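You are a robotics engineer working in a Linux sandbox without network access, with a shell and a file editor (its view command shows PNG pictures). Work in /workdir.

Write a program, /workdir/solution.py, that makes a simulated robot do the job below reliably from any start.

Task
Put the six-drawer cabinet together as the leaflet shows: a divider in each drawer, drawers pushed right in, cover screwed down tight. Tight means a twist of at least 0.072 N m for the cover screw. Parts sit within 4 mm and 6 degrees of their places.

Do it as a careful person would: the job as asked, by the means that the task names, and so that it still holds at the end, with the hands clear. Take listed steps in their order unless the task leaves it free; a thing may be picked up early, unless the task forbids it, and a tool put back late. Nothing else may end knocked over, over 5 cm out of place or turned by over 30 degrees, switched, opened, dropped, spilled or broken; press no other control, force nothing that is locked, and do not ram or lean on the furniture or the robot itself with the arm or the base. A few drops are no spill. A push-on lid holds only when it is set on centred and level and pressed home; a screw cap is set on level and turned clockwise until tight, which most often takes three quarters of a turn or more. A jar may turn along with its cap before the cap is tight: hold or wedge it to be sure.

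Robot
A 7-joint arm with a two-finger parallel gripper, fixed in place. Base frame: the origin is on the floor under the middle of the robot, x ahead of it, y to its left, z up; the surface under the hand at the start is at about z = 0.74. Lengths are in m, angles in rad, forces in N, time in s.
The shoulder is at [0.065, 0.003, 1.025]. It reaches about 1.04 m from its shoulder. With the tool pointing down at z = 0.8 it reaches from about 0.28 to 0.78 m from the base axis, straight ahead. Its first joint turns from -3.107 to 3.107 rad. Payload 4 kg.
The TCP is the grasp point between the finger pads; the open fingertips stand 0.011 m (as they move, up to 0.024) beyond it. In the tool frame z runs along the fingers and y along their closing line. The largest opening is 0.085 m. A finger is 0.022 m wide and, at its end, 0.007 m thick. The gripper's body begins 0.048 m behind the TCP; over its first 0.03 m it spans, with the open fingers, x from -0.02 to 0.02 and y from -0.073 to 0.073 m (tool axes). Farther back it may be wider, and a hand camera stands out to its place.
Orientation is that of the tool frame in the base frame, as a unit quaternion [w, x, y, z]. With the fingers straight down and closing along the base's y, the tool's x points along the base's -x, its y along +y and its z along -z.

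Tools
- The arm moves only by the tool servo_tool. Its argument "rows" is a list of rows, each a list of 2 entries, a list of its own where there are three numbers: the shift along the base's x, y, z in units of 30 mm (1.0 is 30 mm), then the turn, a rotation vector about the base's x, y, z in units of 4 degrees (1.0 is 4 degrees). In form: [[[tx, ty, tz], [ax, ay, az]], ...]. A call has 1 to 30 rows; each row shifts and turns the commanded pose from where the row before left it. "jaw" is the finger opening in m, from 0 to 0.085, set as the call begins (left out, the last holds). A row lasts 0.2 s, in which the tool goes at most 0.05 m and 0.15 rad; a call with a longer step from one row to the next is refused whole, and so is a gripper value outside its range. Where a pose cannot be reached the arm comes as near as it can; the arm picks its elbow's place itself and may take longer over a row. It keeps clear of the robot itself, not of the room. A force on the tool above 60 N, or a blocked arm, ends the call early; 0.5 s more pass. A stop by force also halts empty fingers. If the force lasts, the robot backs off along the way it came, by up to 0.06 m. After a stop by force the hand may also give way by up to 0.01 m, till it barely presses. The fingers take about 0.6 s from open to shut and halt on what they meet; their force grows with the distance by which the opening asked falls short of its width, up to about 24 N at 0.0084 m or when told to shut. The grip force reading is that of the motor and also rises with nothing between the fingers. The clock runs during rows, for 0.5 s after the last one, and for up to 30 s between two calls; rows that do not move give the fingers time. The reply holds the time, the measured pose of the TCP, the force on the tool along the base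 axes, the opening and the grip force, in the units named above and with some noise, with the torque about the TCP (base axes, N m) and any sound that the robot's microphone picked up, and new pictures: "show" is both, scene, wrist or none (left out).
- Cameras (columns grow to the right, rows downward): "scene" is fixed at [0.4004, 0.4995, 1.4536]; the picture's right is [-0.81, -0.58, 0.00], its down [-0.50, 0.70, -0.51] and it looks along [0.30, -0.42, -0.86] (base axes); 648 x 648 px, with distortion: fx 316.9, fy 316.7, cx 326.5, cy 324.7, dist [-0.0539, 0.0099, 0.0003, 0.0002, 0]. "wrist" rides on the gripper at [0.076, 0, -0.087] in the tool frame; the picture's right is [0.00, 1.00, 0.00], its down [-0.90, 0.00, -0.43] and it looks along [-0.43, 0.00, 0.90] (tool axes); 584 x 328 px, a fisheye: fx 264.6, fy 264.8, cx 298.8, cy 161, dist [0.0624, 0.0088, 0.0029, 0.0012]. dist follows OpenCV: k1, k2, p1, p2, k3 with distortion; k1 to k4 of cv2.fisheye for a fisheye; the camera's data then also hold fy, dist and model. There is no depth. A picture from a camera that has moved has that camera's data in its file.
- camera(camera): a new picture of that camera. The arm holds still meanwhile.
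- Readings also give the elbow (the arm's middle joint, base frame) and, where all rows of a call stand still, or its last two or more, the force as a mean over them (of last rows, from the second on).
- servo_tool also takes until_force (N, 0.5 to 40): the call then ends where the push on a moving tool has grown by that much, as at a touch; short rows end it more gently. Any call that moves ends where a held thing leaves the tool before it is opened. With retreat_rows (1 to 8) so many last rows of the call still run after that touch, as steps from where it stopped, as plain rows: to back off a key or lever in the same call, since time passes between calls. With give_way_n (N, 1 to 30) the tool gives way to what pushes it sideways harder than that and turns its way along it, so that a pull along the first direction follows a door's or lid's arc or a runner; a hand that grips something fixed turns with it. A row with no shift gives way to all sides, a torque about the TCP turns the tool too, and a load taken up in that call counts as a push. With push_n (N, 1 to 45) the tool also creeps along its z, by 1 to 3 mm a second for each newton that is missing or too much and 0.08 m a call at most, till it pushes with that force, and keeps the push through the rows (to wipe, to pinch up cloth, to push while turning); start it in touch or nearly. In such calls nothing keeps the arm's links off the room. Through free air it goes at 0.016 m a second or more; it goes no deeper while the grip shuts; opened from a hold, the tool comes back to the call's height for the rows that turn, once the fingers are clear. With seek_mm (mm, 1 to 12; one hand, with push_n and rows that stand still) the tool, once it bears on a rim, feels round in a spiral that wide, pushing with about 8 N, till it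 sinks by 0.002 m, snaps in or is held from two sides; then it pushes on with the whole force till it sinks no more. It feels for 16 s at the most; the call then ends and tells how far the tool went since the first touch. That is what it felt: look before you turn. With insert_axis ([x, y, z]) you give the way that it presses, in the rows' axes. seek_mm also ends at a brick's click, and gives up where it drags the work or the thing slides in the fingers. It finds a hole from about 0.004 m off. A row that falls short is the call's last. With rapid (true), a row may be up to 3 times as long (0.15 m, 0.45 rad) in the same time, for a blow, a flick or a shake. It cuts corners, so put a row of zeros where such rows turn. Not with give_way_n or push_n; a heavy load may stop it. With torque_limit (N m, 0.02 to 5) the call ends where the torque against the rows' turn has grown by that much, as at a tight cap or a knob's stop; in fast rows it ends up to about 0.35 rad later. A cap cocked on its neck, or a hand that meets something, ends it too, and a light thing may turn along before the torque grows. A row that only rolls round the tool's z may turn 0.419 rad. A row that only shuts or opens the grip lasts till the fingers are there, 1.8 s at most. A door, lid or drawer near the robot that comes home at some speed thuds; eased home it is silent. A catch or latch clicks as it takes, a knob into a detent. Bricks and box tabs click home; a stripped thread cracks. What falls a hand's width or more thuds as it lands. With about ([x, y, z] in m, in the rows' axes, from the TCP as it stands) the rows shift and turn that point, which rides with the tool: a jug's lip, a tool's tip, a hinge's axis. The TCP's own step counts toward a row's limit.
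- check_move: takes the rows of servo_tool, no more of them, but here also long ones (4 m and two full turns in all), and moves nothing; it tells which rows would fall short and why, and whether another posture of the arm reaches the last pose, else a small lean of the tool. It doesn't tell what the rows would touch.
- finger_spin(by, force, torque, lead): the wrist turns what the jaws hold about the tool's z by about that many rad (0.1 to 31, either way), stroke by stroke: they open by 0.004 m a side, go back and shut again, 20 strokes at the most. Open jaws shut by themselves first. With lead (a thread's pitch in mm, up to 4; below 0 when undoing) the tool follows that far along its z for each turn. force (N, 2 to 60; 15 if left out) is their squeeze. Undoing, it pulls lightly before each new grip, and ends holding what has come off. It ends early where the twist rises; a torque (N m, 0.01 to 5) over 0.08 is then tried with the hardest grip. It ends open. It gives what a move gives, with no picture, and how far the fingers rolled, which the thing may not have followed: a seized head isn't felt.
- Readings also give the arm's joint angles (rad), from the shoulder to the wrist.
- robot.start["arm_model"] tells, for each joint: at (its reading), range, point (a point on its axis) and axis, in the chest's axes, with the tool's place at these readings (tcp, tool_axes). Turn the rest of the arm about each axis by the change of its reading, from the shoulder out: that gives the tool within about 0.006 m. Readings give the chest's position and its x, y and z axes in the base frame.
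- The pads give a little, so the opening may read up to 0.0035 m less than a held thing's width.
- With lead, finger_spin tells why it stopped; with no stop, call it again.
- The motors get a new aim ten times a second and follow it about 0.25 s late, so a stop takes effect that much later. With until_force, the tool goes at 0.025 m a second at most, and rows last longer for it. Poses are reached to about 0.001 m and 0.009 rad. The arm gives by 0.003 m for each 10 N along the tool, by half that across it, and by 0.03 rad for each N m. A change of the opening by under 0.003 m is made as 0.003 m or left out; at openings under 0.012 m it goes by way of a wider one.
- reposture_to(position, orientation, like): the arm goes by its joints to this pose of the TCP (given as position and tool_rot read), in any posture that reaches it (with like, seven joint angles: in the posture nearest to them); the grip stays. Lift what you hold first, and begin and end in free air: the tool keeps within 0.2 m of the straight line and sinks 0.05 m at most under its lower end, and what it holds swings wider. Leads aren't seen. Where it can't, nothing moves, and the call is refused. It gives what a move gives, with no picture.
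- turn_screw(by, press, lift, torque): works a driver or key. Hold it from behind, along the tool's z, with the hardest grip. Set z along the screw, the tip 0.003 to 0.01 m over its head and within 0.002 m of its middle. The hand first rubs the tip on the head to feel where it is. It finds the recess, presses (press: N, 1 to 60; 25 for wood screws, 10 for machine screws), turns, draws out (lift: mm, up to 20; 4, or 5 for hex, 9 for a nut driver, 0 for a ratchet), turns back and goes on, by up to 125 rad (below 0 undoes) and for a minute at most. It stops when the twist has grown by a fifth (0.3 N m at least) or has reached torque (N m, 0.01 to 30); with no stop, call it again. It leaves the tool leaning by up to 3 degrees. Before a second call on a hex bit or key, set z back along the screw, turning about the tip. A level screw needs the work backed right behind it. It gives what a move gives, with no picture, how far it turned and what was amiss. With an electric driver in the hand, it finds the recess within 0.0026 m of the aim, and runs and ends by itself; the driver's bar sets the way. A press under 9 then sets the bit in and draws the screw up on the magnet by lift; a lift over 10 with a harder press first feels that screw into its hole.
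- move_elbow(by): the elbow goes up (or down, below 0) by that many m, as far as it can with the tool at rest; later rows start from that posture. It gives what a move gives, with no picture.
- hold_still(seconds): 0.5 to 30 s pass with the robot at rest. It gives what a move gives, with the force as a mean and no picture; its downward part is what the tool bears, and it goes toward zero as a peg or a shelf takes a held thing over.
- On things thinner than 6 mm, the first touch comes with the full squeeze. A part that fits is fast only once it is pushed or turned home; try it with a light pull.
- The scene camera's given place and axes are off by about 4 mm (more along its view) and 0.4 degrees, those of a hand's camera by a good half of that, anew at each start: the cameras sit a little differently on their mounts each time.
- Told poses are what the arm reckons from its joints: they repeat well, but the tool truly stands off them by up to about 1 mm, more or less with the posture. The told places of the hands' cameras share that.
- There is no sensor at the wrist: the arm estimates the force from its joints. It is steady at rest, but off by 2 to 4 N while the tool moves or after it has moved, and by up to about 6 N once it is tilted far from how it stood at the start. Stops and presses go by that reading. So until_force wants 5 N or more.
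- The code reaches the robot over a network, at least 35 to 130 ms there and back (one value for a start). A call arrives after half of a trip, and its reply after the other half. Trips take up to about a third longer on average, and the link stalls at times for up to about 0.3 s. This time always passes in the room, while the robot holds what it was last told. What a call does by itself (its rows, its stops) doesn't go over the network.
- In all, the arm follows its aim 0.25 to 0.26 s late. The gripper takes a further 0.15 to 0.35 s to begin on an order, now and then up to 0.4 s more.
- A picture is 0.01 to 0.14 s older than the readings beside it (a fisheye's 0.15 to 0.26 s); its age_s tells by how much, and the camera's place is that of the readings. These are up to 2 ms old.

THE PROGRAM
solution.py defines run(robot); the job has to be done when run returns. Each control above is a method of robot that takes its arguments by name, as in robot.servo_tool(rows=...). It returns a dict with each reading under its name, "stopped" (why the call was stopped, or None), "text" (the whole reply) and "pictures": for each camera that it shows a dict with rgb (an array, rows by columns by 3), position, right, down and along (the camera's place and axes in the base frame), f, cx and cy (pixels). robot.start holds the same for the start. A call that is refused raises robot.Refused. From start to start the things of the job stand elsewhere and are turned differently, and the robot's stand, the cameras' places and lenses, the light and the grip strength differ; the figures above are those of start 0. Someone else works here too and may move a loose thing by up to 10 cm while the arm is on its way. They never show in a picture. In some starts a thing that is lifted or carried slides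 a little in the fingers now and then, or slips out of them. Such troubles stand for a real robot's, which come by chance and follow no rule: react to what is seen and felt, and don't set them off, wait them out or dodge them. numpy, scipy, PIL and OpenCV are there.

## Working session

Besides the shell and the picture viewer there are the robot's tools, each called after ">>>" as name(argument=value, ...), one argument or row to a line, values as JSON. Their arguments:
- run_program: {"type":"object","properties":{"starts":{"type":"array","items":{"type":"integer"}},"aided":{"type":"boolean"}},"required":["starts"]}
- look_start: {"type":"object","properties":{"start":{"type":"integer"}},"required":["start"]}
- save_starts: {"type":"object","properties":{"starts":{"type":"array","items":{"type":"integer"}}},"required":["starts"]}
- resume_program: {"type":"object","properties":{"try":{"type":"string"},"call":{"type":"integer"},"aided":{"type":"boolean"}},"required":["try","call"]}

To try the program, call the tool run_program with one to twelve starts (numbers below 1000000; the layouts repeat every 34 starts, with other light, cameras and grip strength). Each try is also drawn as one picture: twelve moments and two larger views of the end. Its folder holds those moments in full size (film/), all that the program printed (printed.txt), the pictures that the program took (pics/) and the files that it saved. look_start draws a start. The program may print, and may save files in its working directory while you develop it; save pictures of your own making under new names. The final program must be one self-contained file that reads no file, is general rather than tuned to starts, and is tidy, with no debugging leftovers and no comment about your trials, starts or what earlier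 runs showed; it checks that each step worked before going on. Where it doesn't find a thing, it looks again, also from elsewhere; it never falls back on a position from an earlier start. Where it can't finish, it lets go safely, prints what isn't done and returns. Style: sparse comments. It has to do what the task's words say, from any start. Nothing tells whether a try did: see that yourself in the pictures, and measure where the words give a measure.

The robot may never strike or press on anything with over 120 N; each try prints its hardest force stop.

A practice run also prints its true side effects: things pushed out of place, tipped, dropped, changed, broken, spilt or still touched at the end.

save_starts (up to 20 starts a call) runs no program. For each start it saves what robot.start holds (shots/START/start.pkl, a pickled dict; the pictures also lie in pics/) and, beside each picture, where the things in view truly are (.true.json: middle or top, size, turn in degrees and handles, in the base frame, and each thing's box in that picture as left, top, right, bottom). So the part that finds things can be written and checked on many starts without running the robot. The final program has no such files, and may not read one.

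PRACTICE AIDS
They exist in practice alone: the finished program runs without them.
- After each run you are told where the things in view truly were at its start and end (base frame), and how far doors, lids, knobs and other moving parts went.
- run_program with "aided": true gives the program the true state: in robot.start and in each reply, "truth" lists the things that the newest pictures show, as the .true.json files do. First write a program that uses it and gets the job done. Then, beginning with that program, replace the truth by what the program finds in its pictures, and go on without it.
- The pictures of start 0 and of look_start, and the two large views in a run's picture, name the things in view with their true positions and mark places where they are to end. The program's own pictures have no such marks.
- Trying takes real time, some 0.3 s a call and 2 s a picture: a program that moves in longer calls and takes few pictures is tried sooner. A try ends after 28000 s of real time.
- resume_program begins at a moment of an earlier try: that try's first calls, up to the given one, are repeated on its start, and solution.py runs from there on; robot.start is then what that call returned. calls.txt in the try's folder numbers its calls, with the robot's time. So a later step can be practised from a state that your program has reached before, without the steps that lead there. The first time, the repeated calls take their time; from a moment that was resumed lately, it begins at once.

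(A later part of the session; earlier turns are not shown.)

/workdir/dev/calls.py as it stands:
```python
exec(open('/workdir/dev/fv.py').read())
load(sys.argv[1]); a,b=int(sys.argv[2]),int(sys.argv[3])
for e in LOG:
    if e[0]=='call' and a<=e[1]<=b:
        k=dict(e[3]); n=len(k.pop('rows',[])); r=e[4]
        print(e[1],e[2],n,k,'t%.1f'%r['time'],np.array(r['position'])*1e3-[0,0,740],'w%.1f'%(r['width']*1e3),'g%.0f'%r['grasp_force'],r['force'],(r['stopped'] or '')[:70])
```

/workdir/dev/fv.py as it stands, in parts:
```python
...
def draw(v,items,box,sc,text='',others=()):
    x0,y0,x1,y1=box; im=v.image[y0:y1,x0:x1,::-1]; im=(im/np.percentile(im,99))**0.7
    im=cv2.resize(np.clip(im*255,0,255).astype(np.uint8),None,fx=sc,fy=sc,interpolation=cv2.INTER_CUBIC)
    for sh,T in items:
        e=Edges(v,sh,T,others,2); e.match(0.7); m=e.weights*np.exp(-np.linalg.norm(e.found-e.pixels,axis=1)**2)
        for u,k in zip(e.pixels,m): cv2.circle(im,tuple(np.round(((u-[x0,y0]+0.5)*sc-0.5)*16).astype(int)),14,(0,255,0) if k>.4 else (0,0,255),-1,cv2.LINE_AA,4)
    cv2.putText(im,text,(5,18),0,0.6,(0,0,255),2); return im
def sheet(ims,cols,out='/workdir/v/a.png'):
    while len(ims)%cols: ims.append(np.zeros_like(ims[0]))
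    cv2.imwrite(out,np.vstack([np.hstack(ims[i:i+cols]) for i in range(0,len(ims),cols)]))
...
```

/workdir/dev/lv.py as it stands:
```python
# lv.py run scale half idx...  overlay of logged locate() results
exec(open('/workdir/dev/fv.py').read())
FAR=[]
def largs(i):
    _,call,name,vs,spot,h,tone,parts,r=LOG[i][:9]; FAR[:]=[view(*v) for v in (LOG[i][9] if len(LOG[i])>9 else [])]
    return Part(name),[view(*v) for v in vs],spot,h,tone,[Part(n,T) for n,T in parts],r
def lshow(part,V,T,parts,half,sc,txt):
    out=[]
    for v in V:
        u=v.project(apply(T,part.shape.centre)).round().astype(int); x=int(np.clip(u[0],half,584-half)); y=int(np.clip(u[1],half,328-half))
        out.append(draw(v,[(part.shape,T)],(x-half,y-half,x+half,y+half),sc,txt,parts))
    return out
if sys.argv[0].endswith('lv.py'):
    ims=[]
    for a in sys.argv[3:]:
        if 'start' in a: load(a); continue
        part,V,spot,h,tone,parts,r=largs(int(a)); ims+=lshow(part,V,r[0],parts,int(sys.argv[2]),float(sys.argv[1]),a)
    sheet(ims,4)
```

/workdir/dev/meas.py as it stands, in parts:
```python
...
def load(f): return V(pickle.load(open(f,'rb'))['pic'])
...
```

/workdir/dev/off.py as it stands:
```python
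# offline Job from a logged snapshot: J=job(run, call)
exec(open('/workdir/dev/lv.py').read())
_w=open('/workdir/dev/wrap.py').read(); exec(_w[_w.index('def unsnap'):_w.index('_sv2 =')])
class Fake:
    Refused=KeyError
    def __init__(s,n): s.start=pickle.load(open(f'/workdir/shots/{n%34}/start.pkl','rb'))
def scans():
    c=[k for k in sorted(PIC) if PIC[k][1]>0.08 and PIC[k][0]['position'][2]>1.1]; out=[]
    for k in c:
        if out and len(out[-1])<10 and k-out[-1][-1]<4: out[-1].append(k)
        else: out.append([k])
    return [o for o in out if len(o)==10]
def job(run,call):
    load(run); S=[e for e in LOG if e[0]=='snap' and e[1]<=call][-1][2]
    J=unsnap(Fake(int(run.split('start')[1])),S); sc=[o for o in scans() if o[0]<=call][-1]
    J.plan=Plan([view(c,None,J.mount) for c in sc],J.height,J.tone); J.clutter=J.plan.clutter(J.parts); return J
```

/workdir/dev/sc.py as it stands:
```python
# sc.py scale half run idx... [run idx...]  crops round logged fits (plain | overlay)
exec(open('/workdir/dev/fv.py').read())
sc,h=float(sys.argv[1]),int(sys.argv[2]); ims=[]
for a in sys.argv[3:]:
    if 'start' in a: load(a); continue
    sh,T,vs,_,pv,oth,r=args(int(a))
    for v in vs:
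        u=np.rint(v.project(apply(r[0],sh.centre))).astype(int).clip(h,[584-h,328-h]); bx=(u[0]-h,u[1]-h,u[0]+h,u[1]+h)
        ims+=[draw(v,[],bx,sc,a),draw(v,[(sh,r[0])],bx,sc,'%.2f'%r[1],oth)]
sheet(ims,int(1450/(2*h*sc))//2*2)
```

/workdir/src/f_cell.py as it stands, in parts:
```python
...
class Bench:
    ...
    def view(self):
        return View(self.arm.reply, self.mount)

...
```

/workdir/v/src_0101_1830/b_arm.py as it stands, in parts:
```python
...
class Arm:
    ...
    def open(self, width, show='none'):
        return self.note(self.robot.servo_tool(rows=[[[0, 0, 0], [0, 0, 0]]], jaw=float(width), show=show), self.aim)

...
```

```bash
cd /workdir && cat src/e_map.py; awk '$1<=47' runs/042_start22/log.txt | grep -v "settle" | cut -c1-250 | tail -32
```

```text
# ---------------------------------------------------------------- the table seen from above

CELL = 0.004
GRID = np.stack(np.meshgrid(np.arange(0, 1.15, CELL), np.arange(-0.75, 0.85, CELL), indexing='ij'), -1)


def cells_at(z):
    return np.c_[GRID.reshape(-1, 2), np.full(GRID[..., 0].size, z)]


def cells_under(points):
    cells = np.clip(np.rint((points[:, :2] - GRID[0, 0]) / CELL).astype(int), 0, np.array(GRID.shape[:2]) - 1)
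    return cells[:, 0], cells[:, 1]


def footprint(shape, T, margin=0.0):
    """The cells under a shape, and within the margin of it."""
    corners = apply(T, shape.corners + margin * np.sign(shape.corners - shape.centre))
    hull = cv2.convexHull(np.int32(16 * (corners[:, :2] - GRID[0, 0]) / CELL)[:, ::-1].copy())
    return cv2.fillConvexPoly(np.zeros(GRID.shape[:2], np.uint8), hull, 1, shift=4) > 0


class Plan:
    """The colours that a set of pictures shows on levels above the table."""

    def __init__(self, views, height, table):
        self.views, self.height, self.table, self.levels = views, height, table, {}

    def level(self, z):
        if z not in self.levels:
            points = cells_at(self.height + z)
            labels = [np.where(view.shows(points), view.colours(points, self.table), -1) for view in self.views]
            self.levels[z] = np.array(labels, np.int8).reshape(-1, *GRID.shape[:2])
        return self.levels[z]

    def share(self, colours, heights):
        """Per cell, the share of the pictures that show one of the colours; zero where none looks."""
        labels = np.concatenate([self.level(z) for z in heights])
        return np.isin(labels, [COLOURS.index(c) for c in colours]).sum(0) / np.maximum((labels >= 0).sum(0), 1)

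    def top(self):
        """The cells of the table top with what stands on it: the oblong that shows most table, drawn out to the back."""
        worth = (1.5 * self.share(['table'], [0]) - 0.5) * (self.level(0) >= 0).any(0)
        grid, options = np.stack(np.mgrid[0:1.2:0.012, -0.9:0.9:0.012], -1), []
        for yaw in np.arange(-60, 61, 1.5) * DEG:
            R = turn(z=yaw)[:2, :2]
            sums = ndimage.map_coordinates(worth, ((grid @ R.T - GRID[0, 0]) / CELL).T, order=1).T.cumsum(0).cumsum(1)
            near, far = np.triu_indices(len(sums), 20)
            bands = sums[far] - sums[near]
            gains = bands - np.minimum.accumulate(bands, axis=1)
            band, left = np.unravel_index(gains.argmax(), gains.shape)
            options.append((gains.max(), R, grid[near[band], bands[band, :left + 1].argmin()], grid[far[band], left]))
        _, R, low, high = max(options, key=lambda option: option[0])
        return ((GRID @ R > low) & (GRID @ R < high + [0.15, 0.012])).all(2)

    def bare_round(self, shape, T):
        """The share of the cells round a standing shape where the table shows."""
        return np.mean(self.share(['table'], [0])[footprint(shape, T, 0.014) & ~footprint(shape, T, 0.004)] > 0.2)

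    def clutter(self, parts):
        """Points over covered table that no picture sees past, to the table or to one of the parts."""
        bare = np.any([self.share(['table'], [0]) > 0.3] + [footprint(part.shape, part.pose, 0.004) for part in parts], 0)
        space = np.stack([cells_at(self.height + z).reshape(*bare.shape, 3)[::2, ::2]
                          for z in np.arange(0.012, 0.25, 0.012)])
        solid, sights = np.tile((self.top & ~bare)[::2, ::2], (len(space), 1, 1)), np.zeros(space.shape[:3], int)
        for view in self.views:
            points = space[solid]
            shown = view.shows(points)
            past = shown & (view.colours(points, self.table) == 0)
            for part in parts:
                box, eye = np.c_[part.shape.low - 0.005, part.shape.high + 0.005], view.camera[:3, 3]
                ray = np.flatnonzero(shown & ~past)
                past[ray] = hides(box[None], apply(inv(part.pose), eye), apply(inv(part.pose), 9 * points[ray] - 8 * eye))
            sights[solid] += shown
            solid[solid.copy()] = ~past
        lumps = ndimage.label(solid & (sights > 1))[0]
        return cKDTree(space[(lumps > 0) & np.isin(lumps, lumps[0])])

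    def oblongs(self, colours, heights, size, count):
        """The poses (up to a half turn) of the patches most like an oblong of this size and colour."""
        fill = np.float32(np.clip((self.share(colours, heights) - 0.35) / 0.5, 0, 1))
        xy = np.stack(np.meshgrid(*[np.arange(-40, 41) * CELL] * 2, indexing='ij'), -1)
        yaws, scores = np.arange(0, 180, 4) * DEG, []
        for yaw in yaws:
            out = (np.abs(xy @ turn(z=yaw)[:2, :2]) - np.array(size) / 2).max(2)
            inner, outer = np.clip(0.5 - out / CELL, 0, 1), np.clip(3.5 - out / CELL, 0, 1)
            rim = outer - inner
            scores.append(cv2.filter2D(fill, -1, np.float32(inner / inner.sum() - 0.8 * rim / rim.sum())))
        best, which, found = np.max(scores, 0) * self.top, np.argmax(scores, 0), []
        while len(found) < count and best.max() > 0.25:
            cell = np.unravel_index(best.argmax(), best.shape)
            found.append(flat(*GRID[cell], self.height, yaws[which[cell]]))
            local = (GRID - GRID[cell]) @ found[-1][:2, :2]
            best[(np.abs(local) < np.array(size) / 2 + 0.4 * min(size)).all(2)] = 0
        return found

    def strays(self, part, parts, fixtures, area):
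        """Spots in the area where the part's colour shows beside the known parts, the likeliest first."""
        cells = np.argwhere((self.top & area)[::2, ::2])
        heights = self.height + np.arange(0.002, 0.14, 0.006)
        points = np.concatenate([np.c_[GRID[2 * cells[:, 0], 2 * cells[:, 1]], np.full(len(cells), z)] for z in heights])
        marks = np.maximum(evidence(self.views, points, part.kind.colour, self.table, parts) - 0.15, 0)
        marks[marks > 0] *= np.where(fixtures.query(points[marks > 0], distance_upper_bound=0.02)[0] < 1, 0.02, 1)
        field = np.zeros(GRID[::2, ::2].shape[:2] + heights.shape)
        field[cells[:, 0], cells[:, 1]] = marks.reshape(len(heights), -1).T
        field = ndimage.gaussian_filter(field, np.linalg.norm(part.shape.high - part.shape.centre) / 0.022, mode='constant')
        peaks = np.argwhere((field == ndimage.maximum_filter(field, 5)) & (field > 0.002))
        spots = np.c_[GRID[2 * peaks[:, 0], 2 * peaks[:, 1]], heights[peaks[:, 2]]]
        return spots[np.argsort(-field[tuple(peaks.T)] / (0.02 + np.sum((spots - part.centre)[:, :2] ** 2, 1)))]

    def specks(self, colour, z, left_out):
        """Small spots on a plain ground of this colour and level, each after its clarity."""
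        points, total, count = cells_at(self.height + z + 0.003), 0, 0
        for view in self.views:
            ground, odd = view.ground(17)
            odd = cv2.GaussianBlur(np.minimum(odd, 0.7), (0, 0), 1.5)
            plain = view.shows(points) & (ground.colours(points, self.table) == COLOURS.index(colour))
            plain = plain.reshape(left_out.shape)
            pixels = np.float32(view.project(points)).reshape(GRID.shape)
            total, count = total + plain / (cv2.remap(odd, pixels, None, cv2.INTER_LINEAR) + 0.02) ** 2, count + plain
        odd = np.where(left_out, 0.08, np.where(count > 1, np.sqrt(count / (total + 1e-6)), 0.7))
        ring = np.abs(np.hypot(*np.mgrid[-5:6, -5:6]) - 4.7) < 0.6
        clarity = (odd / ndimage.percentile_filter(odd, 75, footprint=ring)) * (count > 1) * self.top * ~left_out
        cells = np.argwhere((clarity == ndimage.maximum_filter(clarity, 5)) & (clarity > 1.8))
        return [(clarity[i, j], np.r_[GRID[i, j], self.height + z]) for i, j in cells]
  15    59    facing DRAWER 0.58
  15    59    facing DRAWER 0.45
  15    59    facing DRAWER 0.47
  15    59    facing DRAWER -0.49
  15    59    facing DRAWER 0.49
  15    59 found frame 0.47(739,-74,8) cover 0.54(545,-76,89) blue  0.55(569,221,-87) blue  0.56(696,297,-97) blue  0.46(558,404,-123) yello 0.59(563,302,-90) yello 0.53(714,218,90) yello 0.48(689,451,-14) rack 0.66(620,121,-80) stand 0.47(588,-310,7
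  15    59 find_screw
  26    91 found frame 0.66(740,-74,8) cover 0.79(545,-77,89) blue  0.67(569,221,-87) blue  0.61(696,296,-97) blue  0.62(558,405,-123) yello 0.68(565,302,-90) yello 0.70(725,218,-90) yello 0.68(693,451,-13) rack 0.76(620,120,-80) stand 0.68(591,-314,
  26    91 specks table [(6.8, 0.824, 0.054), (4.7, 0.752, -0.474), (4.4, 0.716, 0.41), (4.0, 0.6, 0.362), (3.7, 0.744, 0.106), (3.7, 0.62, 0.314)]
  26    91 specks teal []
  26    91 specks wood [(4.4, 0.74, 0.174), (4.1, 0.752, 0.122), (3.8, 0.756, 0.174), (3.1, 0.708, 0.134), (3.1, 0.536, 0.122), (3.0, 0.568, 0.126)]
  26    91 specks wood [(2.5, 0.56, -0.378), (2.1, 0.596, -0.242)]
  29   112    lying [0.8105, 0.0449] 110 0.62
  29   112    fit 85 SCREW (-0.0 -0.0 0.0 | 0.0 0.0 0.1) 0.01/102
  29   112    fit 86 SCREW (-0.8 3.1 -0.0 | -0.0 -0.0 -0.0) 0.02/82
  34   140    lying [0.7531, -0.472] -155 0.63
  34   140    fit 99 SCREW (-0.9 0.9 -0.0 | -0.0 -0.0 -0.8) 0.50/95
  34   140    fit 100 SCREW (3.3 2.7 -0.0 | 0.0 -0.0 -0.0) 0.28/105
  38   160    lying [0.7045, 0.4144] 70 0.52
  38   160    fit 111 SCREW (0.3 -0.1 -0.0 | -0.0 0.0 0.2) 0.65/18
  38   160    fit 112 SCREW (2.7 -2.5 0.0 | 0.0 0.0 0.0) 0.62/24
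  40   171    lying [0.592, 0.3615] 60 0.64
  40   171    fit 119 SCREW (-0.1 -0.1 -0.0 | -0.0 0.0 -0.5) 0.28/75
  40   171    fit 120 SCREW (-6.0 -0.9 0.0 | -0.0 -0.0 0.0) 0.46/14
  43   187    lying [0.7344, 0.108] 5 0.67
  43   187    fit 129 SCREW (-0.4 0.3 0.0 | -0.0 -0.0 0.1) 0.32/47
  43   187    fit 130 SCREW (0.3 -0.2 0.0 | -0.0 0.0 0.0) 0.32/60
  47   206    lying [0.617, 0.3036] -85 0.65
  47   206    fit 141 SCREW (-0.4 0.7 -0.0 | -0.0 -0.0 -1.3) 0.37/62
  47   206    fit 142 SCREW (-4.3 5.1 -0.0 | -0.0 -0.0 -0.0) 0.37/21
  47   206   MISHAP in find_screw no screw is to be seen
  47   206 TRIAL - FAIL no screw is to be seen
```

```bash
cd /workdir && awk '$1>=1397 && $1<=1441' runs/042_start31/log.txt | grep -v "settle\|found" | cut -c1-200 | head -30; grep -h "lying" runs/038_start22/log.txt | head -4; python dev/sc.py 2 80 042_start22 85 99
```

```text
1397  5168    lying [0.559, 0.2041] -95 0.7
1397  5168    fit 4154 SCREW (0.3 0.0 -0.0 | -0.0 0.0 0.8) 0.40/75
1397  5168    fit 4155 SCREW (-3.9 3.0 0.0 | -0.0 -0.0 0.0) 0.19/59
1397  5168   MISHAP in find_screw no screw is to be seen
1397  5168 TRIAL - FAIL no screw is to be seen
1401  5186    lying [0.7287, 0.1759] 10 0.61
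1401  5186    fit 4166 SCREW (0.2 0.1 0.0 | 0.0 0.0 -1.4) 0.35/73
1401  5186    fit 4167 SCREW (0.6 -3.0 -0.0 | 0.0 -0.0 0.0) 0.29/76
1401  5186 find_screw
1412  5213 specks table [(5.9, 0.388, -0.374), (5.8, 0.784, -0.406), (4.6, 0.796, 0.478), (3.3, 0.708, 0.322), (3.0, 0.688, -0.086), (3.0, 0.564, -0.262)]
1412  5213 specks teal []
1412  5213 specks wood [(3.9, 0.744, 0.19), (3.6, 0.56, 0.202), (3.3, 0.524, 0.198), (3.3, 0.628, 0.21), (3.1, 0.596, 0.206), (3.1, 0.664, 0.214)]
1412  5213 specks wood [(3.0, 0.592, -0.246)]
1415  5237    lying [0.5935, 0.2041] -75 0.66
1415  5237    fit 4209 SCREW (-0.4 -0.3 0.0 | 0.0 -0.0 0.3) 0.45/68
1415  5237    fit 4210 SCREW (-1.4 -1.2 -0.0 | -0.0 -0.0 0.0) 0.37/53
1419  5261    lying [0.6381, 0.1695] -155 0.44
1419  5261    fit 4221 SCREW (-0.2 -0.3 -0.0 | -0.0 -0.0 0.8) 0.73/14
1419  5261    fit 4222 SCREW (-2.7 -6.6 0.0 | 0.0 0.0 0.0) 0.21/71
1423  5279    lying [0.764, 0.1949] 105 0.64
1423  5279    fit 4233 SCREW (-0.4 -0.5 0.0 | 0.0 -0.0 0.6) 0.38/76
1423  5279    fit 4234 SCREW (-2.4 6.6 -0.0 | 0.0 0.0 -0.0) 0.28/65
1427  5300    lying [0.744, 0.1885] 145 0.75
1427  5300    fit 4245 SCREW (0.4 -0.3 -0.0 | 0.0 0.0 -1.5) 0.45/94
1427  5300    fit 4246 SCREW (0.3 0.7 0.0 | -0.0 0.0 0.0) 0.34/81
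1427  5300 take screw w9 c0.71 (180, 1)
1429  5314    lying [0.7431, 0.1854] 115 0.69
1429  5314    fit 4252 SCREW (-1.6 -0.2 -0.0 | -0.0 -0.0 0.1) 0.21/49
1429  5314    fit 4253 SCREW (1.1 -1.7 0.0 | 0.0 0.0 0.1) 0.43/50
1429  5314    fit 4254 SCREW (1.1 -1.7 0.0 | 0.0 0.0 0.1) 0.43/50
 540  1530    lying [0.8199, 0.052] 25 0.83
 542  1564    lying [0.8214, 0.0524] 30 0.84
 581  1672    lying [0.8189, 0.0355] -25 0.85
 583  1710    lying [0.8194, 0.036] -25 0.88
```

View /workdir/v/a.png

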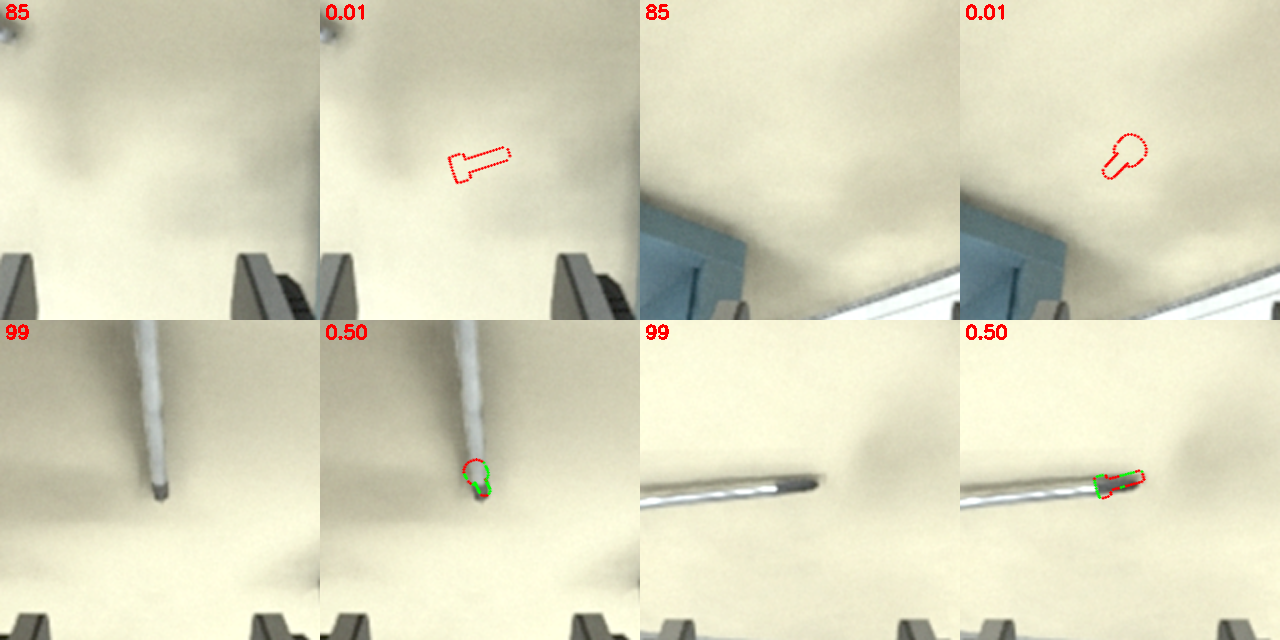

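```bash
cd /workdir && python dev/calls.py 042_start31 563 568 | cut -c1-200; for c in "280 282" "438 440" "1490 1492" "1613 1615"; do python dev/calls.py 042_start31 $c | cut -c1-200; echo; done; cat > dev/q24.py <<'E'
exec(open('/workdir/dev/off.py').read())
load('042_start31'); sc=[o for o in scans() if o[0]>567][0]
sheet([draw(view(c),[],(0,0,584,328),1.25,'c%d'%c) for c in (sc[2],sc[3],sc[4],sc[5],sc[6],sc[7])],2)
E
python dev/q24.py
```

```text
563 servo_tool 4 {'show': 'none', 'until_force': 5} t1459.3 [679.1 489.3  25.6] w30.0 g1 [-1.6, -2.5, 5.3] 
564 servo_tool 1 {'jaw': 0.0, 'show': 'wrist'} t1461.1 [678.8 490.2  26.1] w9.7 g31 [-0.9, -1.0, 5.5] 
565 servo_tool 5 {'show': 'none'} t1462.9 [678.6 488.8  57.5] w9.7 g32 [-0.1, -1.0, -0.1] 
566 servo_tool 30 {'show': 'none'} t1469.6 [ 606.2 -218.8  139.1] w9.7 g32 [-1.2, -0.9, -2.7] 
567 servo_tool 13 {'show': 'wrist'} t1471.0 [ 589.5 -314.5  139.4] w0.0 g23 [-0.9, -2.1, -2.1] stopped in row 5: the held thing left the tool; the commanded pose is 
568 servo_tool 5 {'show': 'none'} t1472.7 [ 600.2 -303.3  177.2] w0.0 g24 [-1.8, -1.8, -3.4] 
280 servo_tool 5 {'show': 'none'} t712.1 [ 529.6 -392.2   55.2] w8.8 g31 [-0.1, -2.3, -2.3] 
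281 servo_tool 8 {'show': 'wrist'} t714.3 [ 530.7 -391.3   73.5] w8.8 g32 [-0.3, -1.3, -0.7] 
282 servo_tool 8 {'show': 'none', 'until_force': 8} t716.7 [ 531.4 -391.    33.2] w0.0 g26 [-0.3, -1.9, 0.3] stopped in row 8: the held thing left the tool; the commanded pose is 

438 servo_tool 1 {'jaw': 0.0, 'show': 'wrist'} t1130.7 [ 500.4 -424.3   25.9] w9.7 g32 [-0.8, -1.2, 1.5] 
439 servo_tool 5 {'show': 'none'} t1132.4 [ 499.9 -424.5   60.4] w9.7 g32 [-1.2, -1.0, -2.0] 
440 servo_tool 30 {'show': 'none'} t1133.6 [ 522.2 -395.8  140.7] w0.0 g26 [-1.0, -2.6, -0.4] stopped in row 4: the held thing left the tool; the commanded pose is 

1490 servo_tool 4 {'show': 'none', 'until_force': 5} t5445.7 [ 501.8 -390.5   24.1] w33.2 g0 [-1.1, 1.0, -0.2] stopped in row 4: the force on the tool changed by as much as was aske
1491 servo_tool 1 {'jaw': 0.0, 'show': 'wrist'} t5447.3 [ 505.1 -390.7   30. ] w3.6 g27 [-0.2, 0.4, 7.4] 
1492 servo_tool 5 {'show': 'none'} t5448.3 [ 502.1 -390.2   43.2] w0.0 g24 [-1.5, -0.2, -3.2] stopped in row 3: the held thing left the tool; the commanded pose is 

1613 servo_tool 1 {'jaw': 0.0, 'show': 'wrist'} t5755.0 [632.4 488.   26.1] w8.8 g32 [0.6, 0.5, 4.8] 
1614 servo_tool 5 {'show': 'none'} t5756.8 [632.2 488.   57.6] w8.8 g32 [0.7, 0.5, 0.8] 
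1615 servo_tool 30 {'show': 'none'} t5759.6 [626.5 262.5 140.4] w0.0 g26 [0.6, -0.3, -0.6] stopped in row 11: the held thing left the tool; the commanded pose is
```

View /workdir/v/a.png

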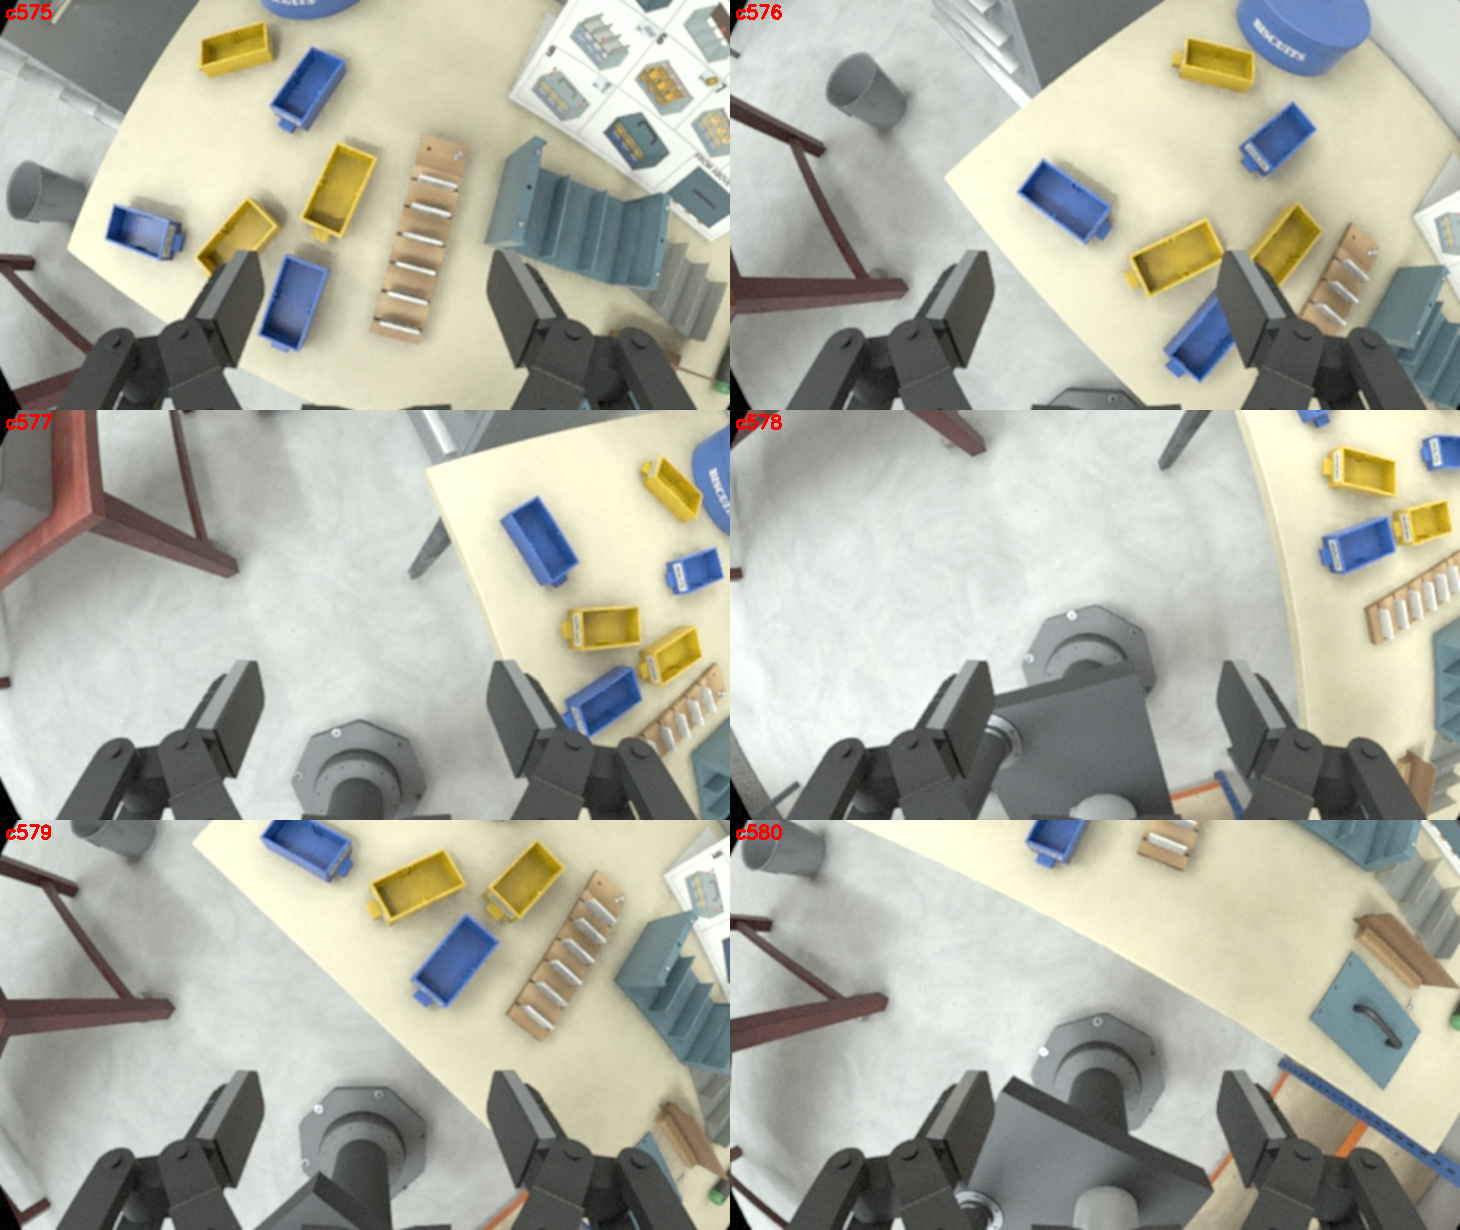

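```bash
cd /workdir && grep -A2 "lying \[0.56[0-9]*, -0.2[56]" runs/042_start31/log.txt | cut -c1-120 | head -20; I=$(grep -A1 "lying \[0.56[0-9]*, -0.2[56]" runs/042_start31/log.txt | grep fit | awk '{print $4}' | head -3); python dev/sc.py 4 45 042_start31 $I
```

```text
 603  1621    lying [0.5666, -0.2605] -170 0.67
 603  1621    fit 1704 SCREW (-0.7 0.2 -0.0 | -0.0 -0.0 0.3) 0.48/104
 603  1621    fit 1705 SCREW (-5.6 5.8 -0.0 | -0.0 -0.0 0.0) 0.29/80
--
1016  3462    lying [0.5661, -0.2605] -175 0.73
1016  3462    fit 2982 SCREW (0.0 0.5 0.0 | -0.0 0.0 0.4) 0.53/104
1016  3462    fit 2983 SCREW (-4.4 -4.6 0.0 | 0.0 0.0 -0.0) 0.46/81
--
1179  4202    lying [0.5661, -0.2605] -170 0.71
1179  4202    fit 3480 SCREW (-0.6 -0.9 -0.0 | 0.0 -0.0 1.0) 0.51/106
1179  4202    fit 3481 SCREW (4.2 -0.6 0.0 | -0.0 0.0 -0.0) 0.36/83
```

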